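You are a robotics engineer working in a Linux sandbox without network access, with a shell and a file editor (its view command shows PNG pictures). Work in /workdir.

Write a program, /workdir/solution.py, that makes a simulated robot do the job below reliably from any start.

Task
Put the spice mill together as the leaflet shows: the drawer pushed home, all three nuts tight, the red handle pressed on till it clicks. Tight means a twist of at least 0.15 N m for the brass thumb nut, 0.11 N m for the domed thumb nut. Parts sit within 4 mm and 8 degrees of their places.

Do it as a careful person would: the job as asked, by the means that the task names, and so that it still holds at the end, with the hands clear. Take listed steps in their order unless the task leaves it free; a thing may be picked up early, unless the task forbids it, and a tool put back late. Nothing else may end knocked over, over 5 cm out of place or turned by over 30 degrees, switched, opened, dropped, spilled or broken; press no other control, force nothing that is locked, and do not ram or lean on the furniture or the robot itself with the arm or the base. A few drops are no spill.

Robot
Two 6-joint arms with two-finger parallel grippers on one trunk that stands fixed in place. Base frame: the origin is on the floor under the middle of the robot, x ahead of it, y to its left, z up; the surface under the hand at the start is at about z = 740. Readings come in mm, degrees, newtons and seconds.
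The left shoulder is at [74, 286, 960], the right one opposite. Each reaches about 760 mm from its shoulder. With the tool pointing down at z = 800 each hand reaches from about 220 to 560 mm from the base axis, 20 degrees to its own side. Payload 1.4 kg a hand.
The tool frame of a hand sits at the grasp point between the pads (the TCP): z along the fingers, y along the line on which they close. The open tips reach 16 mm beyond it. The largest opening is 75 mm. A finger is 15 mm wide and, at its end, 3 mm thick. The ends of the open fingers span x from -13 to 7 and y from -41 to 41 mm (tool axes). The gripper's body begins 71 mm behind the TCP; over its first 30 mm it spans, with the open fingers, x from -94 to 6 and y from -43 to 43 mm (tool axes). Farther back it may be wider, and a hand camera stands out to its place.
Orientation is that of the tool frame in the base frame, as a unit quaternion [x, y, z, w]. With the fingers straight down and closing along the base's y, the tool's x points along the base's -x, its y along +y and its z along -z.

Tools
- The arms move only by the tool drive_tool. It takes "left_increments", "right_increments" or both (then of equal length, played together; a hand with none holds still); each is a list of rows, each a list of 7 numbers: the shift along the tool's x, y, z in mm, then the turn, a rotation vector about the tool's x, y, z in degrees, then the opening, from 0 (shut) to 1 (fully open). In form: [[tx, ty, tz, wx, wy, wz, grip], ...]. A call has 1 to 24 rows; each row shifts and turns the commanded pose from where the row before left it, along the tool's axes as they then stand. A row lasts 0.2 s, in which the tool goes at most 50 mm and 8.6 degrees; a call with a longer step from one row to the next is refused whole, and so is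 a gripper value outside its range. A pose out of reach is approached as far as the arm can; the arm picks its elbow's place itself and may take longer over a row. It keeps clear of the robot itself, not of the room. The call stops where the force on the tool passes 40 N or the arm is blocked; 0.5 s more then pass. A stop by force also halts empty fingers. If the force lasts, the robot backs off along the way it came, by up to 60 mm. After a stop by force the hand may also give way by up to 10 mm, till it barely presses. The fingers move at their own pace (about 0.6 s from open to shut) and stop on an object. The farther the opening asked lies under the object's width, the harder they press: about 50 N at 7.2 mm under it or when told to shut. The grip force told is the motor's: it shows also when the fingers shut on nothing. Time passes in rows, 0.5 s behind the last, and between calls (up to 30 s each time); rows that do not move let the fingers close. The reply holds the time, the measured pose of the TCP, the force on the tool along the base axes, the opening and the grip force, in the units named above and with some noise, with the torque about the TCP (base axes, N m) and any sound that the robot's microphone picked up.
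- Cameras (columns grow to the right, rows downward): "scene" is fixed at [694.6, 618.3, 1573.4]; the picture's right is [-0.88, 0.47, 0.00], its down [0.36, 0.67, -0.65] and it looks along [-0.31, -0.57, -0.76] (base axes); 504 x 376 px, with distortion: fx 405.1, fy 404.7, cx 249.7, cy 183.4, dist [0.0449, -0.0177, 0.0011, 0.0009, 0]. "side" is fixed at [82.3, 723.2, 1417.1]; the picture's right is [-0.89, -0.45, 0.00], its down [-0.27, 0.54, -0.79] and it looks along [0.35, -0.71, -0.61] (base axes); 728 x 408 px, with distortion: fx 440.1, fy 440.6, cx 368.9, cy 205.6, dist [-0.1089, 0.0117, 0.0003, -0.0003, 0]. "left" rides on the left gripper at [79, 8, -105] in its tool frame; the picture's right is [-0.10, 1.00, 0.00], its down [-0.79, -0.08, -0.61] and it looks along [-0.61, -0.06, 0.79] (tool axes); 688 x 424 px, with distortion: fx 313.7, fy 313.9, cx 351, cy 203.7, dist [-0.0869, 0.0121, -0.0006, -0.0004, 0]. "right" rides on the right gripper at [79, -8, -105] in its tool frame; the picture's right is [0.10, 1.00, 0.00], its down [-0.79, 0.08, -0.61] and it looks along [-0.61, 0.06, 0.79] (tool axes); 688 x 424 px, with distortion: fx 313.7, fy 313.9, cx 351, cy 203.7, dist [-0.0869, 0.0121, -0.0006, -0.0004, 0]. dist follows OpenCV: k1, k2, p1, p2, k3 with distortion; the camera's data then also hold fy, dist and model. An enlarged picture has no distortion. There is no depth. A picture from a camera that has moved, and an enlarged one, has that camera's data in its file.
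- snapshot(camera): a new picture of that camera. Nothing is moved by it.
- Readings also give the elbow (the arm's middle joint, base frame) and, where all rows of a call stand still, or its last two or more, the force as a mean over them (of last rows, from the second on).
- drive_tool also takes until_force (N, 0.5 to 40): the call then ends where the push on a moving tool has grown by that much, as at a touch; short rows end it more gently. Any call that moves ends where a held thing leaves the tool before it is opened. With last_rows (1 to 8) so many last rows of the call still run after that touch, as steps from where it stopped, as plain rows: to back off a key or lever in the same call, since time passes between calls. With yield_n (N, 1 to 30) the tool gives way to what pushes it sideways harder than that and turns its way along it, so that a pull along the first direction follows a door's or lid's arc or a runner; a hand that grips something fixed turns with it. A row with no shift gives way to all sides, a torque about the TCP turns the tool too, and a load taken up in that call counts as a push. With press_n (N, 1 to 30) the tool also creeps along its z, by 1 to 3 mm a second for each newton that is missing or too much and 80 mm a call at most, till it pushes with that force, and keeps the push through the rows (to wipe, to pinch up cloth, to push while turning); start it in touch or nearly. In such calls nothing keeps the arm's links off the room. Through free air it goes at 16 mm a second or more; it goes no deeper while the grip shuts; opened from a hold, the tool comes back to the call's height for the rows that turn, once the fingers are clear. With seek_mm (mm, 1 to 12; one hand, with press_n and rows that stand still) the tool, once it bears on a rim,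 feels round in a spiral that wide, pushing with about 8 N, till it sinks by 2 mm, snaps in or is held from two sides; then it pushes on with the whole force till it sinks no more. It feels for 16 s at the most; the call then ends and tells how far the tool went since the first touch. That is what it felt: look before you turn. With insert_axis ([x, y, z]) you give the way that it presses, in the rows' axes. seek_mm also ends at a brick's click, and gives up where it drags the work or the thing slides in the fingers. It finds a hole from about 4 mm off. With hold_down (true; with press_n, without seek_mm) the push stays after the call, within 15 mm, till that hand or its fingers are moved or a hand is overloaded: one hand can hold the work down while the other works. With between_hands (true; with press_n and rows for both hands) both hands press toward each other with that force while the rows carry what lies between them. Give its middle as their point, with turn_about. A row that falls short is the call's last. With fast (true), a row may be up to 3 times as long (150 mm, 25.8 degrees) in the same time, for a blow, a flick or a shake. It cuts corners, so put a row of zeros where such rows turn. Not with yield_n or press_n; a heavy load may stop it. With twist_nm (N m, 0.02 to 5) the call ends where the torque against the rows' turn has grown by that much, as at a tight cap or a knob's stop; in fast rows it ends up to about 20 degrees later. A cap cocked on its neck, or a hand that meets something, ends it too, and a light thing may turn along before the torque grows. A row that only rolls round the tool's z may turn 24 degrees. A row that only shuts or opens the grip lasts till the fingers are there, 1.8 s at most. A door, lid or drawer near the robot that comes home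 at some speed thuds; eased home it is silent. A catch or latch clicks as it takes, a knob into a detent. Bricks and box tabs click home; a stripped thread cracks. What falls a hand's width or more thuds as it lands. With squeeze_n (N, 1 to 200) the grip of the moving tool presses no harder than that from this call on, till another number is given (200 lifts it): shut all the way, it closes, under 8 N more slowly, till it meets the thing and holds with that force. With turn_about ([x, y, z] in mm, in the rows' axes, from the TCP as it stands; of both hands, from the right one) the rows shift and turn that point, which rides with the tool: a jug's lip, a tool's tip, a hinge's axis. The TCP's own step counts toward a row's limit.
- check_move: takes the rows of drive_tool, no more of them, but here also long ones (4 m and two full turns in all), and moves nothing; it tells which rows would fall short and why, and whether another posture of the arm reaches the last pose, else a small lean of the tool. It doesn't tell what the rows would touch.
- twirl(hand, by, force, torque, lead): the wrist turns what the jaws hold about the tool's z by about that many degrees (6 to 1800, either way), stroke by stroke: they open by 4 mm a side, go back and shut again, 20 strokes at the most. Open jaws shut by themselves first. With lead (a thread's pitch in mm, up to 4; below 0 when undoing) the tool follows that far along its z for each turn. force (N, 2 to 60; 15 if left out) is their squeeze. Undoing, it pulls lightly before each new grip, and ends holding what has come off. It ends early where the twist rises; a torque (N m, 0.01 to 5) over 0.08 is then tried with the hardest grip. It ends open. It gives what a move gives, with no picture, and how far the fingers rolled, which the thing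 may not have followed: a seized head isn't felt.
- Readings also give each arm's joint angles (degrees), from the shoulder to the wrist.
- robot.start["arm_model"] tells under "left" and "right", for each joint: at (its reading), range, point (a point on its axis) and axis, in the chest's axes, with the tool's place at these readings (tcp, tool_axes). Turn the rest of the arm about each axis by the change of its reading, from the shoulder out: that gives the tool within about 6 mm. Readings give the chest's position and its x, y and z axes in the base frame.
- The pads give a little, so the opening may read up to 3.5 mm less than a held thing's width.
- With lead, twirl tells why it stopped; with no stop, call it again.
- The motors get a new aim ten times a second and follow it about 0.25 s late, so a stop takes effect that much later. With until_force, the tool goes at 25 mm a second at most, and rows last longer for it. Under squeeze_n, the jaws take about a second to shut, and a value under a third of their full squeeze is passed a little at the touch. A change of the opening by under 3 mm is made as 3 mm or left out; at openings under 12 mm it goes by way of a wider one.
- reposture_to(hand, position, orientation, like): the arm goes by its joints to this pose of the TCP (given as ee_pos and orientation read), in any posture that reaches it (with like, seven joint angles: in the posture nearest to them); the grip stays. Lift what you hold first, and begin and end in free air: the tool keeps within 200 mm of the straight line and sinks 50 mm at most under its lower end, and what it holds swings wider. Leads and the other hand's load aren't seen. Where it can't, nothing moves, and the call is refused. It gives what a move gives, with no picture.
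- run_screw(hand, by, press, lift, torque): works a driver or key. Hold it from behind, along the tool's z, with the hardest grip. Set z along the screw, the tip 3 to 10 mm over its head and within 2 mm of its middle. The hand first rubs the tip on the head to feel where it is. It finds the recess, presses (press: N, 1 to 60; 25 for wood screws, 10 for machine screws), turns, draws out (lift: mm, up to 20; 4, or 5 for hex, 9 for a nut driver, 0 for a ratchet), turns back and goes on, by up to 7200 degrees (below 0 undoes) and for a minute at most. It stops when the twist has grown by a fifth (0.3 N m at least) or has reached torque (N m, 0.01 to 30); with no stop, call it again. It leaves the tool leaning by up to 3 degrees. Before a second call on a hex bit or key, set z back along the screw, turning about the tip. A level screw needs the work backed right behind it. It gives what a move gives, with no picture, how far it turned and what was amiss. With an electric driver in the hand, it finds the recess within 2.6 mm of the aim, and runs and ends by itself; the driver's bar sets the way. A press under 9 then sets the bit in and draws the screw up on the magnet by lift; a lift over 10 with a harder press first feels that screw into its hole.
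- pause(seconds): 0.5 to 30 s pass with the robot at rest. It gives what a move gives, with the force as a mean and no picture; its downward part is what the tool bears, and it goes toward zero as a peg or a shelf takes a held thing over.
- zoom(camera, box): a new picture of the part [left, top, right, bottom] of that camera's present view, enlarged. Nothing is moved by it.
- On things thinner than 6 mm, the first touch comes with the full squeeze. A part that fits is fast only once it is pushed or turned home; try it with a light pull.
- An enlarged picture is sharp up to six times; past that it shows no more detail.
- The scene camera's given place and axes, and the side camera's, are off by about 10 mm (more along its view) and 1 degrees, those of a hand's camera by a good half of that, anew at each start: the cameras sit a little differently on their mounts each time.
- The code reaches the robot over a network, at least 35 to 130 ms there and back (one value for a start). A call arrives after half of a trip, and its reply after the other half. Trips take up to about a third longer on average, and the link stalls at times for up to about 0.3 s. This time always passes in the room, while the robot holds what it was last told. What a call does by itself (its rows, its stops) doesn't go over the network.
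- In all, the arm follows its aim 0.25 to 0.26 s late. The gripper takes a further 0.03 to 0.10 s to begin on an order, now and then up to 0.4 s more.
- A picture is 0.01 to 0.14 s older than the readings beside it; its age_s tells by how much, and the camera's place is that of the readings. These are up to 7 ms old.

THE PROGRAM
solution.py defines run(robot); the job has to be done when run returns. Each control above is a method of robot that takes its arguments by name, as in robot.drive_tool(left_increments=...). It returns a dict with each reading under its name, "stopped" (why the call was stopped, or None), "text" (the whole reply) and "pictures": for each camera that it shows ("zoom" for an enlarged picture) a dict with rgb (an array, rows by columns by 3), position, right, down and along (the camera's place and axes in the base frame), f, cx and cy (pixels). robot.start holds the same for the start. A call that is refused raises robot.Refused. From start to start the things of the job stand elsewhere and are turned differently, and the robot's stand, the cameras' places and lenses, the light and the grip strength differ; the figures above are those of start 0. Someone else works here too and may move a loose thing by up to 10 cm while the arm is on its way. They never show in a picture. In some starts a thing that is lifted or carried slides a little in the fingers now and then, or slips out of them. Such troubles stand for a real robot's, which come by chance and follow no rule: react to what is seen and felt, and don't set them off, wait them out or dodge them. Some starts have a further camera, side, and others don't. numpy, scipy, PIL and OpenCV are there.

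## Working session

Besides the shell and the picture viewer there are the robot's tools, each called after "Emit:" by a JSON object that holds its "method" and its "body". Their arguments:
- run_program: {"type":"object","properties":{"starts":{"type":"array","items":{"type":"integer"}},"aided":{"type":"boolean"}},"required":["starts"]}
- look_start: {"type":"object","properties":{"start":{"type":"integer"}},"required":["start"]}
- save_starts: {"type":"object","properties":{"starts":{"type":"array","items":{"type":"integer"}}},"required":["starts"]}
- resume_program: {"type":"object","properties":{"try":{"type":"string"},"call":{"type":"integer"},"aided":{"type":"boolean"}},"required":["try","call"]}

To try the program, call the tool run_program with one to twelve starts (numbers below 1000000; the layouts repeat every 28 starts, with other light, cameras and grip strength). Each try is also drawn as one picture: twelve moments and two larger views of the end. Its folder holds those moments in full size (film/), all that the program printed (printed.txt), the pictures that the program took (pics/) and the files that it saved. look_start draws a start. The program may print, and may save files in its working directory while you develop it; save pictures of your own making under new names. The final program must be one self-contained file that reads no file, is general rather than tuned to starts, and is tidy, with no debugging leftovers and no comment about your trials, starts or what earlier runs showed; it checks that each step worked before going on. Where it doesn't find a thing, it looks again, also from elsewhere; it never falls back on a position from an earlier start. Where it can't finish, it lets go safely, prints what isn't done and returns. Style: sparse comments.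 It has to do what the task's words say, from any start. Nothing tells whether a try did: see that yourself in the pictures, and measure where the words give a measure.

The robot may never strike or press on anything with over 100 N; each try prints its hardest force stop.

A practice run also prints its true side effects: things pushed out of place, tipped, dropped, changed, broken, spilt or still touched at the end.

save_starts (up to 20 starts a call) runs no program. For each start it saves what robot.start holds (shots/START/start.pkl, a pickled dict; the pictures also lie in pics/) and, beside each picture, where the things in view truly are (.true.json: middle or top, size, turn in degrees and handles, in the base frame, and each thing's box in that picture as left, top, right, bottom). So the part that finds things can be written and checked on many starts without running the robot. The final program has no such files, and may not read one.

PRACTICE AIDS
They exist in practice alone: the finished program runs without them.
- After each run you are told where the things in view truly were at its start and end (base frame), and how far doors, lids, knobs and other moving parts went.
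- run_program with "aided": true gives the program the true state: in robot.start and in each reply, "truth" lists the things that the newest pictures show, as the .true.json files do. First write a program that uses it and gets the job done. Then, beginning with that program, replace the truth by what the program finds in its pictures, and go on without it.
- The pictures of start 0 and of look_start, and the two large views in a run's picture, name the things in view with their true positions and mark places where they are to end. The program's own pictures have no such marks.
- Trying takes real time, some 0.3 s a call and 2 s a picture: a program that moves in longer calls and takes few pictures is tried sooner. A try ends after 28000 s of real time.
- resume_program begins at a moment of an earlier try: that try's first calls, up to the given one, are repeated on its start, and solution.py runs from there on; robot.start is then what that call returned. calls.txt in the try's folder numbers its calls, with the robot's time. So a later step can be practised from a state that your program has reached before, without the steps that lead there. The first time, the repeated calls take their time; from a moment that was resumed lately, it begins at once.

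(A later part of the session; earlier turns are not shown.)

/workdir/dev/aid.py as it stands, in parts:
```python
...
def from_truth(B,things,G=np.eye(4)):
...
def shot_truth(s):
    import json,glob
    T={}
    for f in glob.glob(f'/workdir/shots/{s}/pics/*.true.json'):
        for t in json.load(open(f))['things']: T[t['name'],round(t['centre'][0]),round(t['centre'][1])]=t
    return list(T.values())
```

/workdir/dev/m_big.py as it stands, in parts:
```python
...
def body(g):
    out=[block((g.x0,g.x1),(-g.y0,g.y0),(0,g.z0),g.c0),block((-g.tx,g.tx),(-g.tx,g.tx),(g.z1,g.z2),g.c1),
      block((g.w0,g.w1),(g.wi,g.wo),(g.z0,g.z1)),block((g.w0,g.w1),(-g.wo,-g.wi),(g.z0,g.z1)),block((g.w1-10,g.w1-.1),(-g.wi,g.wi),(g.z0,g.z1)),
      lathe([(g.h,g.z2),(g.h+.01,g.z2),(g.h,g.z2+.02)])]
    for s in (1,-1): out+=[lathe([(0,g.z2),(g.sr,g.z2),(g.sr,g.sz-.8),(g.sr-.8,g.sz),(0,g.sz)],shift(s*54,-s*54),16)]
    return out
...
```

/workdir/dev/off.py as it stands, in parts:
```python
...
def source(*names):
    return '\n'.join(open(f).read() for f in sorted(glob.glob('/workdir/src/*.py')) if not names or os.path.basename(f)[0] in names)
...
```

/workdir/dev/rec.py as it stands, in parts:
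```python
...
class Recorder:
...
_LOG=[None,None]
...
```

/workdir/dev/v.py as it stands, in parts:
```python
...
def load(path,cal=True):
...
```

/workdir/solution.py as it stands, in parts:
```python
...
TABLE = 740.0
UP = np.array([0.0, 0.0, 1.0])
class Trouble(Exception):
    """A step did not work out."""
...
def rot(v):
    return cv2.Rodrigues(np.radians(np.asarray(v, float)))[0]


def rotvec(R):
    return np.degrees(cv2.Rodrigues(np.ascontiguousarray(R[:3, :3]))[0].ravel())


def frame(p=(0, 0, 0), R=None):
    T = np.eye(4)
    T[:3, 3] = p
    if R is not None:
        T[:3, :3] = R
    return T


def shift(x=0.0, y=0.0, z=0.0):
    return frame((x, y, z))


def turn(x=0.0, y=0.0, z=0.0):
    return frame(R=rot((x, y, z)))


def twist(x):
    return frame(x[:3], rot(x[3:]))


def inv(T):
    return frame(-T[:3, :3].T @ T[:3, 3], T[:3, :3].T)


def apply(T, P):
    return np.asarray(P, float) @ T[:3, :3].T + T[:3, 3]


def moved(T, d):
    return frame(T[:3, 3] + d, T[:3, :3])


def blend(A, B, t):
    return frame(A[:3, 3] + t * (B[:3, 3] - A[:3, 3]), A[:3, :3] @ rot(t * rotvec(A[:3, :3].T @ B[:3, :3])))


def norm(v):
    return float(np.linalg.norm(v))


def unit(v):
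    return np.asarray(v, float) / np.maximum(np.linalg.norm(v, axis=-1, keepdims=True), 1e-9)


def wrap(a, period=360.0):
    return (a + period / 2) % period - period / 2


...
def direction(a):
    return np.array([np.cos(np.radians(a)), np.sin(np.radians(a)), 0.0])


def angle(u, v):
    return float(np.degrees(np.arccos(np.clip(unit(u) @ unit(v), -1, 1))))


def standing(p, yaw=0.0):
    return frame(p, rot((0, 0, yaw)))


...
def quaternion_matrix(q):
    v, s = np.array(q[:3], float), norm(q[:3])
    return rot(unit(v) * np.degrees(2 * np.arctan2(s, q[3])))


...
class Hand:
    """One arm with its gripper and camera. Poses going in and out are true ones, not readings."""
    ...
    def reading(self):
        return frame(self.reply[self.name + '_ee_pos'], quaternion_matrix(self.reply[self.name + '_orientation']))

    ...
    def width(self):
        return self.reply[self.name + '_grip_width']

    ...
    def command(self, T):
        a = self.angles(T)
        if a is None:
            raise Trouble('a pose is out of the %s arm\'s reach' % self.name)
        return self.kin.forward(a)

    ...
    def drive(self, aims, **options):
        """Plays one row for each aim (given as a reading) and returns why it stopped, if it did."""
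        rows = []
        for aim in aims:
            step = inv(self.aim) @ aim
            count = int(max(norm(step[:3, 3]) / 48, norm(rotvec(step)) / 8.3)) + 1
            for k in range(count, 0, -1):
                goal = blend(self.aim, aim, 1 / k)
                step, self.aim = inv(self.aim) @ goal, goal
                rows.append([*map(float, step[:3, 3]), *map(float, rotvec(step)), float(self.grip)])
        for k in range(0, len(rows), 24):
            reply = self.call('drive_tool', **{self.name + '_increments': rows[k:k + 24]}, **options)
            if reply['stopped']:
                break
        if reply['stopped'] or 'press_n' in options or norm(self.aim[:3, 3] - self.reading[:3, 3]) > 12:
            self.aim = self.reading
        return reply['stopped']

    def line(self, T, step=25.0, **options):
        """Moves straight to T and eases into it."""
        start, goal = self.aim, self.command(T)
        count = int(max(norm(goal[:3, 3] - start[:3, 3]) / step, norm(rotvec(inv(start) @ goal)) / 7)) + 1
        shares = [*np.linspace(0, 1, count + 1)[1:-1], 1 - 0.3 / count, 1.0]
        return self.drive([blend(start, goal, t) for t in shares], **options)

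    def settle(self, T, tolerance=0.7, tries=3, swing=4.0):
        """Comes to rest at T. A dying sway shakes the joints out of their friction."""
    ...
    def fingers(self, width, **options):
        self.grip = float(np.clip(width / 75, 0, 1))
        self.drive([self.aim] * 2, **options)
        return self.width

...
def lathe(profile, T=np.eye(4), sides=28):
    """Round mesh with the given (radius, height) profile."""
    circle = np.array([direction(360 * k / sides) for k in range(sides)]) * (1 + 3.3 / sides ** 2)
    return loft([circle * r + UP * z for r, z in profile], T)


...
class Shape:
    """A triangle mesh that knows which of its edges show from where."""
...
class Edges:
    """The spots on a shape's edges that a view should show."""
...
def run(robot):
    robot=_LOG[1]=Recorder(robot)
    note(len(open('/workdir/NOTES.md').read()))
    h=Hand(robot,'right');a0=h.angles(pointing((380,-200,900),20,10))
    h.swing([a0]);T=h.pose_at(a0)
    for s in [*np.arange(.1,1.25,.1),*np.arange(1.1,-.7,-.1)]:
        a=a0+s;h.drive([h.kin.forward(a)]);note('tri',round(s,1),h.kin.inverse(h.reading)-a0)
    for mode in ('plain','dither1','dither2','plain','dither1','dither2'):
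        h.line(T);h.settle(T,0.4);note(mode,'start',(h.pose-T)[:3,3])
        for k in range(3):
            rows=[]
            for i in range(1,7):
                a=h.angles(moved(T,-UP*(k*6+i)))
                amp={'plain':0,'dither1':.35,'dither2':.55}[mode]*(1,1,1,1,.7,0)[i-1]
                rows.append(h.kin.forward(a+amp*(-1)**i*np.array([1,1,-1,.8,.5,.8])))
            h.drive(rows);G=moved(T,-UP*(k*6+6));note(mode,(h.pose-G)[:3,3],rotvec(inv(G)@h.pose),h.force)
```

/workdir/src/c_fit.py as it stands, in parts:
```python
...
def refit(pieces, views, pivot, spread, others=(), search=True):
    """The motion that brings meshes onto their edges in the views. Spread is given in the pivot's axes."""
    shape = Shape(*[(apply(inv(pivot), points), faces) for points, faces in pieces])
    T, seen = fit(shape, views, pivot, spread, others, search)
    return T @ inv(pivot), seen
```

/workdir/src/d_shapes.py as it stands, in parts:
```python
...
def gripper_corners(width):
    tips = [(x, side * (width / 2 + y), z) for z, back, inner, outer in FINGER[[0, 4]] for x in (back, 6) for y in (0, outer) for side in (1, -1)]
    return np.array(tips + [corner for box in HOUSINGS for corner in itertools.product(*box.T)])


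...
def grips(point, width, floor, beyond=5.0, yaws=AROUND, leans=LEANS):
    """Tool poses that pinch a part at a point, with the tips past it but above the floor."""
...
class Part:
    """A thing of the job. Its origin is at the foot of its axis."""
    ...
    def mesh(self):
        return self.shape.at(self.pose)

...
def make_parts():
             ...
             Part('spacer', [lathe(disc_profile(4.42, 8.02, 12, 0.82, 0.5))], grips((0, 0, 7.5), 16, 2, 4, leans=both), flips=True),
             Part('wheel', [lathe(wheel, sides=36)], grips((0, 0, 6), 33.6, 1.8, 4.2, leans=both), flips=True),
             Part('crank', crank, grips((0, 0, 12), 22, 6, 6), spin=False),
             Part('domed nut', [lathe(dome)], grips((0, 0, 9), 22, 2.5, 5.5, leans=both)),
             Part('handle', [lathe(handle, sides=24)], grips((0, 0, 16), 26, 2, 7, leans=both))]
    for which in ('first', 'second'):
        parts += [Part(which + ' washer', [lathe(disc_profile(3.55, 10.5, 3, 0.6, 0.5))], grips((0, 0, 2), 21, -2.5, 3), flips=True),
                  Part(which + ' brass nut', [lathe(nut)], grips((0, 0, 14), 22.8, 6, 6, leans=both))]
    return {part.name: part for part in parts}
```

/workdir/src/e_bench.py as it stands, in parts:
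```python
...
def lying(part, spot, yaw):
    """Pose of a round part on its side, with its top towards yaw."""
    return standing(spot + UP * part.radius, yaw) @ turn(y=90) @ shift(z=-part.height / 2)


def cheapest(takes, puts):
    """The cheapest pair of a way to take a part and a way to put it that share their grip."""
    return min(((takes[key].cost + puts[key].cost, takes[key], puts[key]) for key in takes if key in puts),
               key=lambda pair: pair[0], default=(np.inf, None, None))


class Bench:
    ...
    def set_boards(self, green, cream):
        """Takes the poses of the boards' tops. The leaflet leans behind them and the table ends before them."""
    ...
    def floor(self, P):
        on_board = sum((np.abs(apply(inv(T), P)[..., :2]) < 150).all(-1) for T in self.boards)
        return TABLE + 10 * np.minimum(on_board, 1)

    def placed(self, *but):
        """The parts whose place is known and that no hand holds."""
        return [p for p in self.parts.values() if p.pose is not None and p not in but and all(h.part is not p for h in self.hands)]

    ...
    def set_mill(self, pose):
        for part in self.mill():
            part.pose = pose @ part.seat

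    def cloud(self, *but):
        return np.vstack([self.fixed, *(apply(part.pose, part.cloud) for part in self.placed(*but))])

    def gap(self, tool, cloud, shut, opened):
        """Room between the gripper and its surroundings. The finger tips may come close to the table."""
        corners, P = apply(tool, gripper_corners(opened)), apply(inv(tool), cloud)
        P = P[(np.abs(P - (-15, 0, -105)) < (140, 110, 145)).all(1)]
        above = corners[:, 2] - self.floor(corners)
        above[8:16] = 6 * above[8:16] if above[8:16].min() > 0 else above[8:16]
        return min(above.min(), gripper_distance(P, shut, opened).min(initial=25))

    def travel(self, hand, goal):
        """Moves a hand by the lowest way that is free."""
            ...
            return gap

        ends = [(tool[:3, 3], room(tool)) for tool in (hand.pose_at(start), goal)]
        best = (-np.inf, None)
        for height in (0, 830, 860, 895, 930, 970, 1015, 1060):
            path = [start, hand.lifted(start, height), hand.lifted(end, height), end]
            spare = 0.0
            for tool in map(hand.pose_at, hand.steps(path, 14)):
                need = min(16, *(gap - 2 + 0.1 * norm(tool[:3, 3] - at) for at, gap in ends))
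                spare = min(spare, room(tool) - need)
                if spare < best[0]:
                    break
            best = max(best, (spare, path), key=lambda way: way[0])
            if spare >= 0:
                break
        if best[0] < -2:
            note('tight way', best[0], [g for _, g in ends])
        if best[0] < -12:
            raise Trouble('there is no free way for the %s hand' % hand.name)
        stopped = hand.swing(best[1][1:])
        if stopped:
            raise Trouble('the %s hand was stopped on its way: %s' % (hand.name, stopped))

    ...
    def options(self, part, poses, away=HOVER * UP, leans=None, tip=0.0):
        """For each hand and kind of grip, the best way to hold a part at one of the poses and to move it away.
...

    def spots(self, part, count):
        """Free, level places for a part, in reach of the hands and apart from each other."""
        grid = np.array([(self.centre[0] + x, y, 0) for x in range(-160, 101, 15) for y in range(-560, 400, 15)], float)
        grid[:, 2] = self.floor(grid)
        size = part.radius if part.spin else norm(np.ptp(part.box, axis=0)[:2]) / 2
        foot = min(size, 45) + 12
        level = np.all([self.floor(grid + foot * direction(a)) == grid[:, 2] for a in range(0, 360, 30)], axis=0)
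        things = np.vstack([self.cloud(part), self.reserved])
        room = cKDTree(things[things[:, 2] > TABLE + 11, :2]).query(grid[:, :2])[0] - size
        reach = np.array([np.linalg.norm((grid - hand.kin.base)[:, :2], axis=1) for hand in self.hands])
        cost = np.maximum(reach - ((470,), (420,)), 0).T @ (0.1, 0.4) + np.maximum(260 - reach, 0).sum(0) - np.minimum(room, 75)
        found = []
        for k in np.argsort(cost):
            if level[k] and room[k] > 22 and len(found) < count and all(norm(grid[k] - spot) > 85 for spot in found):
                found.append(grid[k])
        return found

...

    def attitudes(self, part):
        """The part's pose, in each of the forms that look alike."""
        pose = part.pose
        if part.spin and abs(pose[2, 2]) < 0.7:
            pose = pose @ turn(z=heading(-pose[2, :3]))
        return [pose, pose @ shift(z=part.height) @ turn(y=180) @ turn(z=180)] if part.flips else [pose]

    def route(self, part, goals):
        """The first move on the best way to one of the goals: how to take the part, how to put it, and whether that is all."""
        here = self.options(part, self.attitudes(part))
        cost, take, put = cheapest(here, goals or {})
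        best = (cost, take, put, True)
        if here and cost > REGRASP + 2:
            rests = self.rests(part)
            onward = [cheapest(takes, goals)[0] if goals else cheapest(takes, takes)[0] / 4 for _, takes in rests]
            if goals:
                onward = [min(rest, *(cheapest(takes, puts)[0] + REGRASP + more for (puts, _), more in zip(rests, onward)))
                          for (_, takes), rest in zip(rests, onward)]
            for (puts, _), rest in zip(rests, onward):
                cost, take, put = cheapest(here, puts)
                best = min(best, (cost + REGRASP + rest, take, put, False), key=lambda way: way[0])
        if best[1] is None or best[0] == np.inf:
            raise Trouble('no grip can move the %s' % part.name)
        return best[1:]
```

```bash
cd /workdir; python3 - <<'E'
s=open('src/d_shapes.py').read()
s=s.replace("    return {part.name: part for part in parts}","    parts[0].cloud = parts[0].cloud[np.hypot(*parts[0].cloud.T[:2]) > 20.4]\n    return {part.name: part for part in parts}")
open('src/d_shapes.py','w').write(s)
E
cat > src/f_sight.py <<'E'


# ---------------------------------------------------------------- finding things

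class Lookout(Bench):
    """Finds the parts and keeps their poses up to date."""

    def near(self, point, *but):
        """Meshes that may hide something at a point."""
        meshes = [part.mesh for part in self.placed(*but)] + self.holders
        meshes = [mesh for mesh in meshes if np.linalg.norm(mesh[0] - point, axis=1).min() < 110]
        return meshes + [hand.part.shape.at(hand.pose @ hand.load) for hand in self.hands if hand.part and hand.part not in but]

    def rested(self, part, pose):
        """The pose, let down onto the table or a board."""
        P = apply(pose, np.r_[part.shape.points, part.cloud])
        return moved(pose, UP * (self.floor(P) - P[:, 2]).max())

    def adjust(self, part, views, pose, spread, yaw=8.0):
        """Fits a loose part near a pose and tells how well it shows."""
        middle, axis = apply(pose, part.box.mean(0)), angle(pose[:3, 2], UP)
        askew = abs(wrap(axis, 90)) > 4
        spread = (spread, spread, *((2.5, 6, 6) if askew else (1, 0.7, 0.7)), 0.1 if part.spin and axis < 45 else yaw)
        motion, seen = refit([part.shape.at(pose)], views, frame(middle), spread, self.near(middle, part))
        return motion @ pose, seen

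    def identify(self, part, views, at, spread):
        """The way of resting near a place that fits the pictures best."""
        poses = [standing(at, yaw) @ frame(-part.box.mean(0)) for yaw in ((0,) if part.spin else range(0, 360, 20))]
        if part.spin:
            poses += [lying(part, at, yaw) for yaw in range(0, 180 if part.flips else 360, 30)]
        ring = np.array([direction(a) for a in range(0, 360, 15)])
        slope = (self.floor(at + part.radius * ring) - TABLE) @ ring
        if norm(slope) > 1:
            poses += [frame(at) @ frame(R=rot(np.cross(unit(slope), UP) * tilt)) @ frame(-at) @ poses[0] for tilt in (14, 26)]
        return max((self.adjust(part, views, self.rested(part, pose), spread, 15) for pose in poses), key=lambda found: found[1])

    def inspect(self, hand, part):
        """Looks at a loose part from where the hand is and corrects its pose."""
        view = hand.look(part.corners(part.pose), 16)
        if getattr(part, 'tilt', 0) > 4:
            part.tilt = 0
            pose, seen = self.identify(part, [view], part.middle, 4)
        else:
            pose, seen = self.adjust(part, [view], part.pose, 5)
        note('inspect', part.name, seen, pose[:3, 3] - part.pose[:3, 3], rotvec(pose @ inv(part.pose)))
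        DEBUG(view, [(part.shape, pose)], 'inspect %s %.2f' % (part.name, seen))
        if seen < 0.25:
            raise Trouble('the %s is not where it was' % part.name)
        part.pose = pose

    def sight_mill(self, view, spread=4.0):
        """Corrects the mill's pose from a picture."""
        mill = self.mill()
        motion, seen = refit([part.mesh for part in mill], [view], self.body.pose @ shift(z=75), (spread, spread, 0.8, 0.3, 0.3, spread * 0.7),
                             self.near(self.body.middle, *mill), spread > 2)
        note('mill', seen, (motion @ self.body.pose)[:3, 3] - self.body.pose[:3, 3], rotvec(motion))
        if seen < 0.25:
            raise Trouble('the mill is not where it was')
        self.set_mill(motion @ self.body.pose)

    def sight_load(self, hand, view, spread=1.0):
        """Corrects the held part's pose in the fingers from a picture."""
        part = hand.part
        motion, seen = refit([part.shape.at(view.tool @ hand.load)], [view], view.tool @ shift(z=11),
                             spread * np.array([1.5, 0.4, 1.5, 0.8, 3, 0.8 if part.spin else 2]), self.near(view.tool[:3, 3], part), spread > 0.6)
        change = inv(view.tool @ shift(z=11)) @ motion @ view.tool @ shift(z=11)
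        note('load', part.name, seen, change[:3, 3], rotvec(change))
        if seen > 0.25:
            hand.load = inv(view.tool) @ motion @ view.tool @ hand.load
        return seen
E
cat > src/g_handle.py <<'E'


# ---------------------------------------------------------------- taking and putting parts

def spun(pose, like):
    """The pose, turned about its own z to come closest to another."""
    R = pose[:3, :3].T @ like[:3, :3]
    return pose @ turn(z=np.degrees(np.arctan2(R[1, 0] - R[0, 1], R[0, 0] + R[1, 1])))


class Handler(Lookout):
    """Moves parts about."""

    def pick(self, part, option, lift=HOVER):
        """Takes a part. Gives up, so that the plan can be made anew, if it is not quite where it was thought to be."""
        hand, grip = option.hand, option.grip
        self.use(hand)
        part.pose, hand.grip = option.pose, min(grip.width + 12, 75) / 75
        self.travel(hand, moved(option.tool, HOVER * UP))
        if part is self.body:
            self.sight_mill(hand.look(part.corners(part.pose)))
        else:
            self.inspect(hand, part)
        tool = (spun(part.pose, option.pose) if part.spin else part.pose) @ grip.pose
        if norm(tool[:3, 3] - option.tool[:3, 3]) > 7 or norm(rotvec(inv(tool) @ option.tool)) > 8:
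            return False
        hand.line(moved(tool, 14 * UP))
        hand.line(tool, 5)
        hand.settle(tool, swing=2.5, tries=2)
        at = hand.pose
        hand.fingers(0)
        note('pick', part.name, hand.name, grip.lean, 'off', (inv(tool) @ at)[:3, 3], (inv(tool) @ hand.pose)[:3, 3], 'width', hand.width, hand.force)
        if abs(hand.width + 1 - grip.width) > 3:
            self.let_go(hand, grip.width + 12)
            raise Trouble('the fingers missed the %s' % part.name)
        hand.part, hand.held = part, hand.width
        hand.load = frame((inv(hand.pose) @ tool)[:3, 3] * (1, 0, 1)) @ inv(grip.pose)
        if lift:
            hand.line(moved(hand.pose, lift * UP), 10)
            self.keep(hand)
        return True

    def keep(self, hand):
        """Makes sure that the hand still has its part."""
        if hand.width < hand.held - 3:
            part, hand.part = hand.part, None
            part.pose = None
            raise Trouble('the %s slipped out of the fingers' % part.name)

    def let_go(self, hand, width, rise=HOVER):
        hand.aim = hand.reading
        hand.fingers(width)
        hand.part = None
        hand.line(moved(hand.pose, rise * UP), 12)

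    def put_down(self, option):
        hand = option.hand
        part = hand.part
        self.travel(hand, moved(option.tool, HOVER * UP))
        self.keep(hand)
        self.sight_load(hand, hand.look(part.corners(hand.pose @ hand.load)))
        pose = spun(option.pose, hand.pose @ hand.load) if part.spin else option.pose
        tool = self.rested(part, pose) @ inv(hand.load)
        hand.line(moved(tool, 8 * UP), 12)
        hand.line(moved(tool, -2.5 * UP), 3)
        pose = hand.pose @ hand.load
        note('put down', part.name, hand.name, option.grip.lean, (hand.pose - tool)[:3, 3], hand.force)
        self.let_go(hand, hand.width + 12)
        if pose[2, 2] > 0.7:
            pose = spun(standing(pose[:3, 3]), pose)
        part.pose = self.rested(part, pose)

    def fetch(self, part, goals, lift=HOVER):
        """Gets a part into a hand, by way of other grips where needed, and returns the goal that this grip can reach."""
        for _ in range(8):
            take, put, last = self.route(part, goals)
            note('route', part.name, take.hand.name, take.grip.lean, take.cost, put.cost, last, put.pose[:3, 3], put.pose[2, 2])
            if self.pick(part, take, lift):
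                if last:
                    return put
                self.put_down(put)
                if not goals:
                    return None
        raise Trouble('the %s could not be got hold of' % part.name)

    def line_up(self, hand, seat, like, offset, first=False):
        """Looks at the held part and the mill and returns the tool pose that holds the part off its seat by the offset."""
        part = hand.part
        target = self.body.pose @ seat
        view = hand.look(np.r_[part.corners(hand.pose @ hand.load), part.corners(target)], 22 if first else 12)
        self.sight_load(hand, view, 1.0 if first else 0.5)
        self.sight_mill(view, 3.0 if first else 1.0)
        DEBUG(view, [(part.shape, view.tool @ hand.load), (Shape(*[p.mesh for p in self.mill()]), np.eye(4))], 'line up ' + part.name)
        return self.aim_at(hand, seat, like, offset)

    def aim_at(self, hand, seat, like, offset):
        pose = self.body.pose @ frame(offset) @ seat
        return (spun(pose, like @ hand.load) if hand.part.spin else pose) @ inv(hand.load)

    def off_seat(self, hand, seat):
        """Where the held part is, as seen from its seat, in the mill's axes."""
        return (inv(self.body.pose) @ hand.pose @ hand.load)[:3, 3] - seat[:3, 3]

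    def approach(self, hand, seat, like, entry):
        """Brings the held part to rest just above the place where it meets the mill."""
        self.travel(hand, self.aim_at(hand, seat, like, (entry + 14) * UP))
        self.keep(hand)
        tool = self.line_up(hand, seat, like, (entry + 3.5) * UP, True)
        hand.line(tool, 6)
        for _ in range(3):
            hand.settle(tool, 0.5)
            tool = self.line_up(hand, seat, like, (entry + 3.5) * UP)
            note('above', self.off_seat(hand, seat))
            if norm(self.off_seat(hand, seat)[:2]) < 0.7:
                break

    def sink(self, hand, seat, like, height):
        """Lowers the held part along the mill's axis to a height above its seat, feeling round if it catches."""
        hand.line(self.aim_at(hand, seat, like, (height - 2.5) * UP), 3)
        note('sink', height, self.off_seat(hand, seat), hand.force)
        for radius in (1.5, 3.0):
            if self.off_seat(hand, seat)[2] < height + 1.5:
                return True
            top = self.off_seat(hand, seat)[2]
            circle = [radius * min(k / 6, 1, (22 - k) / 3) * direction(45 * k) + UP * max(top - 6, height - 3) for k in range(1, 23)]
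            hand.drive([hand.command(self.aim_at(hand, seat, like, offset)) for offset in circle])
            note('wiggle', radius, self.off_seat(hand, seat), hand.force)
            if self.off_seat(hand, seat)[2] < top - 2:
                hand.line(self.aim_at(hand, seat, like, (height - 2.5) * UP), 3)
        return self.off_seat(hand, seat)[2] < height + 1.5
E
cat > src/h_job.py <<'E'


# ---------------------------------------------------------------- the job

class Assembler(Handler):
    """Follows the leaflet."""

    def choose_place(self):
        """A place between the boards where the hands can work on the mill from straight above."""
        start, best = self.body.pose, (np.inf, self.body.pose)
        left, right = (hand.kin.base[:2] for hand in self.hands)
        for x, y in itertools.product(range(-130, 61, 10), range(-70, 71, 10)):
            pose = frame(self.centre + (x, y, 0), start[:3, :3])
            corners = apply(pose, list(itertools.product((-72, 80), (-80, 80), (0,))))
            if (self.floor(corners) == TABLE).all() and corners[:, 0].min() > self.centre[0] - 200:
                at = pose[:2, 3]
                cost = 4 * max(norm(at - right) - 375, 0) + max(norm(at - left) - 470, 0) + 0.3 * norm(at - start[:2, 3])
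                best = min(best, (cost, pose), key=lambda place: place[0])
        return best[1]

    def clear_way(self, place):
        """Moves aside the parts that lie in the way of the drawer or of the mill."""
        def patch(pose, x, y):
            return apply(pose, [(a, b, 20) for a in np.arange(*x, 6) for b in np.arange(-y, y + 1, 6)])

        start = self.body.pose
        self.reserved = np.vstack([patch(start, (-215, -60), 60), patch(place, (-110, 103), 102),
                                   *(patch(blend(start, place, t), (-92, 73), 72) for t in np.linspace(0, 1, 6))])
        way = cKDTree(self.reserved[:, :2])
        while True:
            blocking = [part for part in self.placed() if part.spin and part.name != 'spindle' and 'washer' not in part.name
                        and way.query(apply(part.pose, part.cloud)[:, :2])[0].min() < 9]
            if not blocking:
                return
            ease = [min((o.cost for o in self.options(part, self.attitudes(part)).values()), default=np.inf) for part in blocking]
            self.fetch(blocking[int(np.argmin(ease))], None)

    def slide_drawer(self):
        drawer, seat = self.parts['drawer'], shift(-62.2, 0, 10.8)
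        goals = self.options(drawer, [self.body.pose @ shift(-38, 0, 2) @ seat], self.body.pose[:3, 0] * -85)
        goal = self.fetch(drawer, goals)
        hand, like = goal.hand, goal.tool
        self.travel(hand, self.aim_at(hand, seat, like, (-124, 0, 6)))
        self.keep(hand)
        for first in (True, False):
            hand.settle(self.line_up(hand, seat, like, (-116, 0, 5), first))
            note('before', self.off_seat(hand, seat))
        hand.line(self.aim_at(hand, seat, like, (-38, 0, 3)), 6)
        note('slid', self.off_seat(hand, seat), hand.force)
        hand.line(self.aim_at(hand, seat, like, (-38, 0, -1.5)), 3)
        note('slid', self.off_seat(hand, seat), hand.force)
        drawer.pose = hand.pose @ hand.load
        self.let_go(hand, hand.width + 8, 60)
        hand.look()
        self.push_drawer()

    def push_drawer(self):
        drawer, seat = self.parts['drawer'], shift(-62.2, 0, 10.8)
        out = (inv(self.body.pose) @ drawer.pose)[0, 3] - seat[0, 3]
        pusher = Part('knob', [lathe([(0, 0), (1, 0), (0, 0.1)], sides=3)], grips((0, 0, 0), 0, -99, 6, (90, 270)), spin=False)
        at = lambda x: self.body.pose @ shift(x - 93, 0, 30)
        drawer.pose, drawer.seat = self.body.pose @ seat, seat
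        option = min(self.options(pusher, [at(-10)], self.body.pose[:3, 0] * (out - 10)).values(), key=lambda o: o.cost)
        drawer.pose = self.body.pose @ shift(out) @ seat
        hand = option.hand
        self.use(hand)
        hand.grip = 0
        self.travel(hand, at(out - 12) @ option.grip.pose)
        for x in (-15, -5, 0, 4, 8):
            stopped = hand.line(at(x) @ option.grip.pose, 5)
            note('push', x, (inv(at(0)) @ hand.pose)[:3, 3], hand.force, stopped, hand.reply['text'][-80:])
        hand.line(at(-15) @ option.grip.pose)
        hand.line(moved(hand.pose, 70 * UP))
        drawer.pose = self.body.pose @ seat
        hand.fingers(75)
        self.verify(hand, drawer)

    def draw_mill(self, place):
        for _ in range(3):
            cost, take, put = cheapest(self.options(self.body, [self.body.pose]), self.options_at(place))
            if self.pick(self.body, take, 0):
                break
        hand = take.hand
        stopped = hand.line(place @ inv(hand.load), 10)
        note('dragged', stopped, (hand.pose @ hand.load - place)[:3, 3], hand.force)
        pose = hand.pose @ hand.load
        self.let_go(hand, hand.width + 10, 70)
        self.set_mill(spun(standing((*pose[:2, 3], TABLE)), pose))
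        view = hand.look(self.body.corners(self.body.pose))
        self.sight_mill(view)
        self.reserved = np.zeros((0, 3))

    def options_at(self, place):
        start = self.body.pose
        self.set_mill(place)
        found = self.options(self.body, [place])
        self.set_mill(start)
        return found

    def verify(self, hand, part):
        view = hand.look(part.corners(part.pose), 30)
        self.sight_mill(view)
        motion, seen = refit([part.mesh], [view], self.body.pose @ frame(part.seat[:3, 3]), (1.5, 1.5, 4, 2, 2, 2), self.near(part.middle, part))
        off = inv(self.body.pose) @ motion @ part.pose
        note('verify', part.name, seen, off[:3, 3] - part.seat[:3, 3], rotvec(off @ inv(part.seat)))
        DEBUG(view, [(part.shape, motion @ part.pose)], 'verify ' + part.name)

    def stack(self, name, seats, entry, leans=None, stages=()):
        part = self.parts[name]
        goals = self.options(part, [self.body.pose @ seat for seat in seats], (entry + 14) * UP, leans)
        goal = self.fetch(part, goals)
        seat = min(seats, key=lambda seat: norm(rotvec(inv(self.body.pose @ seat) @ goal.pose)))
        hand = goal.hand
        self.approach(hand, seat, goal.tool, entry)
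        for height in (entry - 7, *stages, 0):
            if not self.sink(hand, seat, goal.tool, height):
                note('STUCK')
                break
        part.pose, part.seat = self.body.pose @ seat, seat
        self.let_go(hand, hand.width + 10, 30)
        self.verify(hand, part)
E
cat > dev/dbg.py <<'E'
import os as _os
_N=[0]
def DEBUG(view,items,text):
    im=view.rgb.copy()
    for n,(shape,T) in enumerate(items):
        try: e=Edges(view,shape,T,[s.at(t) for m,(s,t) in enumerate(items) if m!=n],spacing=7,most=1000)
        except Exception: continue
        for u in e.uv: cv2.circle(im,tuple(int(v) for v in np.round(u*16)),14,[(0,255,0),(255,0,255),(0,255,255)][n%3],-1,cv2.LINE_AA,4)
    c=_LOG[1].calls if _LOG[1] else 0
    cv2.putText(im,'%d %s'%(c,text),(3,18),0,.7,(255,255,0),2,cv2.LINE_AA)
    _N[0]+=1;cv2.imwrite('d%04d_%03d.jpg'%(c,_N[0]),im[...,::-1])
def dump(B,tag):
    S={'hands':[(h.offsets,h.sag,h.tip,h.root,h.camera,h.aim,h.grip,h.part and h.part.name,h.load,getattr(h,'held',0)) for h in B.hands],
       'parts':{n:{k:v for k,v in vars(p).items() if k in('pose','seat','tilt')} for n,p in B.parts.items()},'boards':B.boards,'reserved':B.reserved,'calls':_LOG[1].calls,'extra':getattr(B,'extra',None)}
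    _pk.dump(S,open('state_%s.pkl'%tag,'wb'));note('=== state',tag)
def restore(B,path):
    S=_pk.load(open(path,'rb'))
    for h,v in zip(B.hands,S['hands']):
        h.offsets,h.sag,h.tip,h.root,h.camera,h.aim,h.grip,n,h.load,h.held=v;h.part=B.parts[n] if n else None
    for n,v in S['parts'].items(): vars(B.parts[n]).update(v)
    B.set_boards(*S['boards']);B.reserved=S['reserved'];B.extra=S['extra'];_LOG[1].calls=S['calls']
def which(robot):
    import json
    p=np.array(robot.start['pictures']['scene']['position'])
    for s in (0,1,3,4,6,7,8,10):
        if norm(_pk.load(open(f'/workdir/shots/{s}/start.pkl','rb'))['pictures']['scene']['position']-p)<.5: return s
def aided(robot,B):
    s=which(robot);c=_pk.load(open(f'/workdir/runs/008_start{s}/cal.pkl','rb'))[0]
    for h in B.hands: h.offsets,h.sag,h.tip,h.root,h.camera=c[h.name]
    from_truth(B,shot_truth(s),_pk.load(open('/workdir/dev/gauge.pkl','rb'))[str(s)])
E
cat > dev/r1.py <<'E'
def run(robot):
    robot=_LOG[1]=Recorder(robot)
    B=Assembler(robot);aided(robot,B)
    try:
        place=B.extra=B.choose_place();note('place',place[:3,3],B.body.pose[:3,3])
        B.clear_way(place);dump(B,'cleared')
        B.slide_drawer();dump(B,'drawer')
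        B.draw_mill(place);dump(B,'drawn')
        B.stack('ring burr',[shift(z=58.8)],16);dump(B,'ring')
        B.stack('spindle',[shift(z=52)],35,stages=(12,));dump(B,'spindle')
    except Exception:
        import traceback;note(traceback.format_exc())
E
cat > mk.sh <<'E'
#!/bin/sh
cd /workdir; cat src/*.py dev/rec.py dev/aid.py dev/dbg.py dev/$1.py > solution.py; python3 -m py_compile solution.py
E
chmod +x mk.sh; ./mk.sh r1
cat > dev/dry.py <<'E'
# dry run on an ideal robot without pictures: checks planning only
from v import *
import v as _v
src=source()+open('rec.py').read()+open('aid.py').read()+open('dbg.py').read()
exec(src)
def note(*a):
    if VERB or a[0] in('route','tight way','place'): print(' ',*[np.round(x,1) if isinstance(x,(np.ndarray,float,np.floating)) else x for x in a])
VERB=False
def DEBUG(*a): pass
def dump(*a): pass
class Ideal:
    class Refused(Exception): pass
    def __init__(s,st):
        s.start=st;s.r=dict(st,stopped=None,text='');s.T={n:frame(st[n+'_ee_pos'],quaternion_matrix(st[n+'_orientation'])) for n in('left','right')};s.t=0;s.pics=0
    def drive_tool(s,**k):
        from scipy.spatial.transform import Rotation
        s.r=dict(s.r)
        for n in s.T:
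            rows=k.get(n+'_increments')
            if not rows: continue
            s.t+=.2*len(rows)+.6
            for r in rows:
                assert norm(r[:3])<=50 and (norm(r[3:6])<=8.6 or norm(r[:5])<1e-6 and abs(r[5])<=24)
                s.T[n]=s.T[n]@twist(r[:6])
            s.r[n+'_ee_pos']=s.T[n][:3,3];s.r[n+'_orientation']=Rotation.from_matrix(s.T[n][:3,:3]).as_quat()
            s.r[n+'_grip_width']=rows[-1][6]*75 if rows[-1][6] else s.want
        return s.r
_pick=Handler.pick
def pick(self,part,option,*a):
    R.want=option.grip.width-1;return _pick(self,part,option,*a)
Handler.pick=pick
def look(self,*a): R.pics+=1
Hand.look=look
for n in('inspect','sight_mill','sight_load','verify'): setattr(Assembler,n,lambda *a,**k:1)
Handler.line_up=lambda self,hand,seat,like,offset,first=False:self.aim_at(hand,seat,like,offset)
exec(open(sys.argv[1]+'.py').read().replace('robot=_LOG[1]=Recorder(robot)','pass').replace('aided(robot,B)','from_truth(B,shot_truth(S))').replace('note(traceback','print(traceback'))
for S in map(int,sys.argv[2:]):
    R=Ideal(pickle.load(open(f'/workdir/shots/{S}/start.pkl','rb')));t=time.time();print('start',S);run(R);print('  robot time %.0f, pictures %d, cpu %.0f'%(R.t,R.pics,time.time()-t))
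E
cd dev; export OMP_NUM_THREADS=1; python3 dry.py r1 0 1 7
```

```text
start 0
  place [369. -90. 740.] [533. -60. 740.]
  route first brass nut right 0 0.5 0.6 False [ 374. -320.  750.] 1.0
  route handle right -50 1.8 1.4 False [ 450.5 -320.   763.1] 0.0
  route drawer right 0 0.8 0.7 False [ 419. -440.  750.] 1.0
  route drawer right 0 1.1 1.1 True [432.8 -60.  752.8] 1.0
  tight way -4.1 [np.float64(25.0), np.float64(16.799999999999955)]
Traceback (most recent call last):
  File "<string>", line 7, in run
  File "<string>", line 1241, in slide_drawer
  File "<string>", line 1249, in push_drawer
ValueError: min() iterable argument is empty

  robot time 77, pictures 4, cpu 11
start 1
  place [ 420. -167.  740.] [ 572.  -105.9  740. ]
  route domed nut right 10 0.6 0.6 False [380.  25. 740.] 1.0
  route wheel right 10 0.6 0.6 False [ 485. -335.  750.] 1.0
  route drawer right 0 0.9 0.8 False [ 455. -485.  750.] 1.0
  route drawer right 0 1.0 1.1 True [472.  -98.9 752.8] 1.0
  tight way -3.6 [np.float64(25.0), np.float64(16.799999999999955)]
Traceback (most recent call last):
  File "<string>", line 7, in run
  File "<string>", line 1241, in slide_drawer
  File "<string>", line 1249, in push_drawer
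ValueError: min() iterable argument is empty

  robot time 72, pictures 4, cpu 9
start 7
  place [ 414.5 -158.   740. ] [ 595. -133.  740.]
  route second brass nut right 10 0.6 0.6 False [ 404.5 -335.   750. ] 1.0
  route domed nut right 26 0.9 0.8 False [374.5  10.  740. ] 1.0
  route handle right -90 1.8 0.6 False [ 496.  -320.   763.1] 0.0
  route drawer right 0 0.9 2.3 True [ 494.8 -131.2  752.8] 1.0
  tight way -4.0 [np.float64(25.0), np.float64(16.799999999999955)]
Traceback (most recent call last):
  File "<string>", line 7, in run
  File "<string>", line 1241, in slide_drawer
  File "<string>", line 1249, in push_drawer
ValueError: min() iterable argument is empty

  robot time 73, pictures 4, cpu 14
```

```bash
cd /workdir; sed -i 's/at = lambda x: self.body.pose @ shift(x - 93, 0, 30)/at = lambda x: self.body.pose @ shift(x - 96, 0, 24)/; s/\[at(-10)\], self.body.pose\[:3, 0\] \* (out - 10)/[at(-12)], self.body.pose[:3, 0] * out/; s/for x in (-15, -5, 0, 4, 8):/for x in (-15, -5, 0, 3, 6):/' src/h_job.py; cd dev; export OMP_NUM_THREADS=1; python3 dry.py r1 0 1 3 4 6 7 8 10 2>&1 | cut -c1-150
```

```text
start 0
  place [369. -90. 740.] [533. -60. 740.]
  route first brass nut right 0 0.5 0.6 False [ 374. -320.  750.] 1.0
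  route handle right -50 1.8 1.4 False [ 450.5 -320.   763.1] 0.0
  route drawer right 0 0.8 0.7 False [ 419. -440.  750.] 1.0
  route drawer right 0 1.1 1.1 True [432.8 -60.  752.8] 1.0
  tight way -4.1 [np.float64(25.0), np.float64(16.799999999999955)]
  route ring burr left 0 0.6 0.8 False [329.  40. 740.] 1.0
Traceback (most recent call last):
  File "<string>", line 9, in run
  File "<string>", line 1298, in stack
  File "<string>", line 1298, in <lambda>
AttributeError: 'NoneType' object has no attribute 'pose'

  robot time 123, pictures 7, cpu 20
start 1
  place [ 420. -167.  740.] [ 572.  -105.9  740. ]
  route domed nut right 10 0.6 0.6 False [380.  25. 740.] 1.0
  route wheel right 10 0.6 0.6 False [ 485. -335.  750.] 1.0
  route drawer right 0 0.9 0.8 False [ 455. -485.  750.] 1.0
  route drawer right 0 1.0 1.1 True [472.  -98.9 752.8] 1.0
  tight way -3.6 [np.float64(25.0), np.float64(16.799999999999955)]
  route ring burr left 18 0.8 0.7 False [380. -35. 740.] 1.0
Traceback (most recent call last):
  File "<string>", line 9, in run
  File "<string>", line 1298, in stack
  File "<string>", line 1298, in <lambda>
AttributeError: 'NoneType' object has no attribute 'pose'

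  robot time 117, pictures 7, cpu 12
start 3
  place [349.5 -71.5 740. ] [ 483. -110.  740.]
  route first brass nut right 0 0.6 0.6 False [ 324.5 -470.   750. ] 1.0
  route spacer right 10 0.6 0.6 False [ 429.5 -470.   750. ] 1.0
  route ring burr right 10 0.7 0.6 False [ 399.5 -410.   750. ] 1.0
  route drawer right 0 0.9 1.1 True [ 382.8 -110.   752.8] 1.0
  tight way -4.0 [np.float64(25.0), np.float64(16.799999999999955)]
  route ring burr right 0 0.6 0.6 False [ 339.5 -365.   750. ] 1.0
Traceback (most recent call last):
  File "<string>", line 9, in run
  File "<string>", line 1298, in stack
  File "<string>", line 1298, in <lambda>
AttributeError: 'NoneType' object has no attribute 'pose'

  robot time 119, pictures 7, cpu 24
start 4
  place [338.5 -48.5 740. ] [439.  -20.7 740. ]
  route first brass nut right 0 0.5 0.6 False [ 288.5 -560.   740. ] 1.0
  route ring burr right 0 0.7 0.6 False [ 228.5 -500.   740. ] 1.0
  route handle right -90 1.2 0.6 False [ 365.  -215.   763.1] 0.0
  route drawer right 0 1.1 1.0 True [342.7   6.9 752.8] 1.0
  tight way -3.2 [np.float64(25.0), np.float64(16.799999999999955)]
  route ring burr right 0 0.6 0.6 False [ 318.5 -350.   750. ] 1.0
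Traceback (most recent call last):
  File "<string>", line 9, in run
  File "<string>", line 1298, in stack
  File "<string>", line 1298, in <lambda>
AttributeError: 'NoneType' object has no attribute 'pose'

  robot time 133, pictures 7, cpu 20
start 6
  place [ 349. -180.  740.] [ 451.1 -216.5  740. ]
  route domed nut right 10 0.7 0.6 False [ 324. -515.  750.] 1.0
  route drawer right 10 1.2 1.4 True [ 362.6 -263.5  752.8] 1.0
  route ring burr left 10 0.7 0.6 False [339. -20. 750.] 1.0
Traceback (most recent call last):
  File "<string>", line 9, in run
  File "<string>", line 1298, in stack
  File "<string>", line 1298, in <lambda>
AttributeError: 'NoneType' object has no attribute 'pose'

  robot time 85, pictures 5, cpu 12
start 7
  place [ 414.5 -158.   740. ] [ 595. -133.  740.]
  route second brass nut right 10 0.6 0.6 False [ 404.5 -335.   750. ] 1.0
  route domed nut right 26 0.9 0.8 False [374.5  10.  740. ] 1.0
  route handle right -90 1.8 0.6 False [ 496.  -320.   763.1] 0.0
  route drawer right 0 0.9 2.3 True [ 494.8 -131.2  752.8] 1.0
  tight way -4.0 [np.float64(25.0), np.float64(16.799999999999955)]
  route ring burr left 10 0.6 0.7 False [494.5  70.  750. ] 1.0
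Traceback (most recent call last):
  File "<string>", line 9, in run
  File "<string>", line 1298, in stack
  File "<string>", line 1298, in <lambda>
AttributeError: 'NoneType' object has no attribute 'pose'

  robot time 123, pictures 7, cpu 17
start 8
  place [352.  -67.5 740. ] [422. -34. 740.]
  route first brass nut right 0 0.6 0.5 False [ 307. -350.  750.] 1.0
  route spacer right 0 0.7 0.6 False [ 322. -260.  750.] 1.0
Traceback (most recent call last):
  File "<string>", line 6, in run
  File "<string>", line 1222, in clear_way
  File "<string>", line 1131, in fetch
  File "<string>", line 981, in route
Trouble: no grip can move the handle

  robot time 32, pictures 2, cpu 9
start 10
  place [ 369.5 -158.5  740. ] [ 537.  -240.1  740. ]
  route first brass nut right 0 0.5 0.6 False [ 349.5 -470.   750. ] 1.0
  route second brass nut right 10 0.6 0.6 False [ 349.5 -410.   750. ] 1.0
  route drawer right 0 1.1 1.2 True [ 437.6 -252.3  752.8] 1.0
  tight way -4.6 [np.float64(25.0), np.float64(16.799999999999955)]
  route ring burr left 10 0.6 0.6 False [379.5 -20.  750. ] 1.0
Traceback (most recent call last):
  File "<string>", line 9, in run
  File "<string>", line 1298, in stack
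  File "<string>", line 1298, in <lambda>
AttributeError: 'NoneType' object has no attribute 'pose'

  robot time 108, pictures 6, cpu 15
```

```bash
cd /workdir; python3 - <<'E'
s=open('src/e_bench.py').read()
s=s.replace('''        corners, P = apply(tool, gripper_corners(opened)), apply(inv(tool), cloud)
        P = P[(np.abs(P - (-15, 0, -105)) < (140, 110, 145)).all(1)]
        above = corners[:, 2] - self.floor(corners)
        above[8:16] = 6 * above[8:16] if above[8:16].min() > 0 else above[8:16]
''','''        corners, P = apply(tool, gripper_corners(opened)), apply(inv(moved(tool, 3 * UP)), cloud)
        P = P[(np.abs(P - (-15, 0, -105)) < (140, 110, 145)).all(1)]
        above = corners[:, 2] - self.floor(corners)
        above[8:16] *= 6 if above[8:16].min() > 0 else 1
''')
s=s.replace("need = min(16, *(gap - 2 + 0.1 * norm(tool[:3, 3] - at) for at, gap in ends))","need = min(15, *(0.6 * gap - 1 + 0.08 * norm(tool[:3, 3] - at) for at, gap in ends))")
s=s.replace("grid = np.array([(self.centre[0] + x, y, 0) for x in range(-160, 101, 15) for y in range(-560, 400, 15)], float)","grid = self.centre + [(x, y, 0) for x in range(-160, 101, 15) for y in range(-450, 451, 15)]")
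s=s.replace("cheapest(takes, goals)[0] if goals else","cheapest(takes, goals)[0] if goals is not None else").replace("            if goals:\n","            if goals is not None:\n")
s=s.replace('''    def route(self''','''    def ease(self, part):
        return min((option.cost for option in self.options(part, self.attitudes(part)).values()), default=np.inf)

    def route(self''')
open('src/e_bench.py','w').write(s)
s=open('src/g_handle.py').read()
s=s.replace("if not goals:","if goals is None:")
open('src/g_handle.py','w').write(s)
s=open('src/h_job.py').read()
a=s.index("    def choose_place");b=s.index("    def slide_drawer")
s=s[:a]+'''    def sweep(self, place):
        """Points that the drawer and the mill pass over on their way to a place, and those needed round it."""
        def patch(pose, x, y):
            return apply(pose, [(a, b, 20) for a in np.linspace(*x, 24) for b in np.linspace(-y, y, 24)])

        start = self.body.pose
        return np.vstack([patch(start, (-215, -60), 58), patch(place, (-110, 103), 102),
                          *(patch(blend(start, place, t), (-80, 68), 68) for t in np.linspace(0, 1, 6))])

    def in_the_way(self, parts, sweep):
        way = cKDTree(sweep[:, :2])
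        return [part for part in parts if way.query(apply(part.pose, part.cloud)[:, :2])[0].min() < 10]

    def strays(self):
        return [part for part in self.placed() if part.spin and part.seat is None and part.name != 'spindle' and 'washer' not in part.name]

    def choose_place(self):
        """A place between the boards where the hands can work on the mill from straight above."""
        start, best = self.body.pose, (np.inf, self.body.pose)
        left, right = (hand.kin.base[:2] for hand in self.hands)
        hemmed = [part for part in self.strays() if norm(part.middle - start[:3, 3]) < 190 and self.ease(part) > 4]
        for x, y in itertools.product(range(-130, 61, 10), range(-70, 71, 10)):
            pose = frame(self.centre + (x, y, 0), start[:3, :3])
            corners = apply(pose, list(itertools.product((-72, 80), (-80, 80), (0,))))
            if (self.floor(corners) == TABLE).all() and corners[:, 0].min() > self.centre[0] - 200:
                at = pose[:2, 3]
                cost = 4 * max(norm(at - right) - 375, 0) + max(norm(at - left) - 470, 0) + 0.3 * norm(at - start[:2, 3])
                if cost < best[0]:
                    cost += 120 * len(self.in_the_way(hemmed, self.sweep(pose)))
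                    best = min(best, (cost, pose), key=lambda place: place[0])
        return best[1]

    def clear_way(self, place):
        """Moves aside the parts that lie in the way of the drawer or of the mill."""
        self.reserved = self.sweep(place)
        while True:
            ease = {part: self.ease(part) for part in self.in_the_way(self.strays(), self.reserved)}
            note('in the way', {p.name: round(e, 1) for p, e in ease.items()})
            if min(ease.values(), default=np.inf) == np.inf:
                return
            self.fetch(min(ease, key=ease.get), None)

'''+s[b:]
open('src/h_job.py','w').write(s)
E
cd dev; export OMP_NUM_THREADS=1; python3 dry.py r1 0 1 8 10 2>&1 | cut -c1-150
```

```text
start 0
  place [369. -90. 740.] [533. -60. 740.]
  route first brass nut right 0 0.5 0.6 False [ 374. -315.  750.] 1.0
  route handle right -60 1.8 1.0 False [ 465.5 -330.   763.1] 0.0
Traceback (most recent call last):
  File "<string>", line 7, in run
  File "<string>", line 1242, in slide_drawer
  File "<string>", line 1134, in fetch
  File "<string>", line 984, in route
Trouble: no grip can move the drawer

  robot time 32, pictures 2, cpu 12
start 1
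  place [ 420. -167.  740.] [ 572.  -105.9  740. ]
  route domed nut right 10 0.6 0.6 False [380.  13. 740.] 1.0
  route wheel right 10 0.6 0.6 False [ 485. -332.  750.] 1.0
  route drawer right 0 0.9 0.9 False [ 455. -497.  750.] 1.0
  route drawer right 0 0.9 1.0 True [472.  -98.9 752.8] 1.0
  tight way -2.5 [np.float64(25.0), np.float64(16.799999999999955)]
  route ring burr right 26 1.1 2.1 True [ 420.  -167.   798.8] 1.0
  route spindle left 42 1.6 1.5 True [ 420. -167.  792.] 1.0
  robot time 141, pictures 6, cpu 13
start 8
  place [342.  -57.5 740. ] [422. -34. 740.]
  route first brass nut right 0 0.6 0.6 False [ 322.  -252.5  750. ] 1.0
  route wheel right 0 0.6 0.5 False [ 322.  -357.5  750. ] 1.0
  route spacer right 0 0.7 0.6 False [ 352.  -297.5  750. ] 1.0
  route drawer right 0 1.0 1.0 True [321.8 -35.8 752.8] 1.0
  tight way -2.2 [np.float64(25.0), np.float64(16.799999999999955)]
  route ring burr left 10 0.6 1.7 True [342.  -57.5 798.8] 1.0
  route spindle left 18 0.8 0.8 True [342.  -57.5 792. ] 1.0
  robot time 138, pictures 6, cpu 23
start 10
  place [ 369.5 -158.5  740. ] [ 537.  -240.1  740. ]
  route first brass nut right 0 0.5 0.6 False [ 349.5 -463.5  750. ] 1.0
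  route second brass nut right 10 0.6 0.6 False [ 364.5 -418.5  750. ] 1.0
  route drawer right 10 1.0 1.2 True [ 437.6 -252.3  752.8] 1.0
  route ring burr left 26 0.9 2.3 True [ 369.5 -158.5  798.8] 1.0
  route spindle right 34 1.8 1.1 True [ 369.5 -158.5  792. ] 1.0
  robot time 135, pictures 5, cpu 15
```

```bash
cd /workdir; python3 - <<'E'
s=open('src/e_bench.py').read()
a=s.index("    def spots(");b=s.index("    def attitudes")
s=s[:a]+'''    def spots(self, part, things):
        """Free, level places for a part, in reach of the hands and apart from each other."""
        grid = self.centre + [(x, y, 0) for x in range(-160, 101, 15) for y in range(-450, 451, 15)]
        grid[:, 2] = self.floor(grid)
        size = np.ptp(part.box, axis=0)[:2].max() / 2
        level = np.all([self.floor(grid + (min(size, 35) + 12) * direction(a)) == grid[:, 2] for a in range(0, 360, 30)], axis=0)
        room = things.query(grid[:, :2])[0] - size
        reach = np.array([np.linalg.norm((grid - hand.kin.base)[:, :2], axis=1) for hand in self.hands])
        cost = np.maximum(reach - ((470,), (420,)), 0).T @ (0.1, 0.4) + np.maximum(260 - reach, 0).sum(0) - np.minimum(room, 75)
        found = []
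        for k in np.argsort(cost):
            if level[k] and room[k] > (22 if part.spin else 0) and all(norm(grid[k] - spot) > 85 for spot in found):
                found.append(grid[k])
        return found[:6 if part.spin else 4]

    def rests(self, part, avoid):
        """Places and attitudes in which a part can be left: for each, the ways to put it there and to take it again."""
        things = np.vstack([self.cloud(part), *avoid])
        things = cKDTree(things[things[:, 2] > TABLE + 11, :2])
        found, upright = [], part.pose[2, 2] > 0.7
        for spot in self.spots(part, things):
            for yaw in (0,) if part.spin else range(0, 360, 30):
                pose = standing(spot, yaw) @ frame(-part.box.mean(0) * (1, 1, 0))
                if things.query(apply(pose, part.cloud)[:, :2])[0].min() > 9:
                    takes = self.options(part, [pose])
                    tipped = {} if upright else self.options(part, [pose], leans=SIDEWAYS, tip=16)
                    found.append(({**{key: o._replace(cost=o.cost + 1.5) for key, o in tipped.items()}, **takes}, takes))
            for yaw in () if upright or not part.spin else range(0, 360, 45):
                takes = self.options(part, [lying(part, spot, yaw)])
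                found.append((takes, takes))
        return found

'''+s[b:]
s=s.replace("rests = self.rests(part)","rests = self.rests(part, [self.reserved] if goals is None else [])")
open('src/e_bench.py','w').write(s)
E
cd dev; export OMP_NUM_THREADS=1; python3 dry.py r1 0 3 2>&1 | cut -c1-150; cd ..; ./mk.sh r1
```

```text
start 0
  place [369. -90. 740.] [533. -60. 740.]
  route first brass nut right 0 0.5 0.6 False [ 374. -315.  750.] 1.0
  route handle right -60 1.8 1.0 False [ 465.5 -330.   763.1] 0.0
  route drawer right 0 0.8 0.8 False [ 329.  -113.8  740. ] 1.0
  route drawer right 0 0.9 1.0 True [432.8 -60.  752.8] 1.0
  route ring burr left 0 0.6 2.0 True [369.  -90.  798.8] 1.0
  route spindle left 26 1.2 0.9 True [369. -90. 792.] 1.0
  robot time 148, pictures 6, cpu 30
start 3
  place [349.5 -71.5 740. ] [ 483. -110.  740.]
  route first brass nut right 0 0.6 0.5 False [ 324.5 -461.5  750. ] 1.0
  route spacer right 10 0.6 0.6 False [ 399.5 -386.5  750. ] 1.0
  route ring burr left 10 0.7 0.6 False [429.5 273.5 750. ] 1.0
  route drawer right 0 0.9 1.0 True [ 382.8 -110.   752.8] 1.0
  tight way -2.8 [np.float64(25.0), np.float64(16.799999999999955)]
  route ring burr left 10 0.6 1.8 True [349.5 -71.5 798.8] 1.0
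  route spindle left 26 1.0 0.9 True [349.5 -71.5 792. ] 1.0
  robot time 146, pictures 6, cpu 30
```

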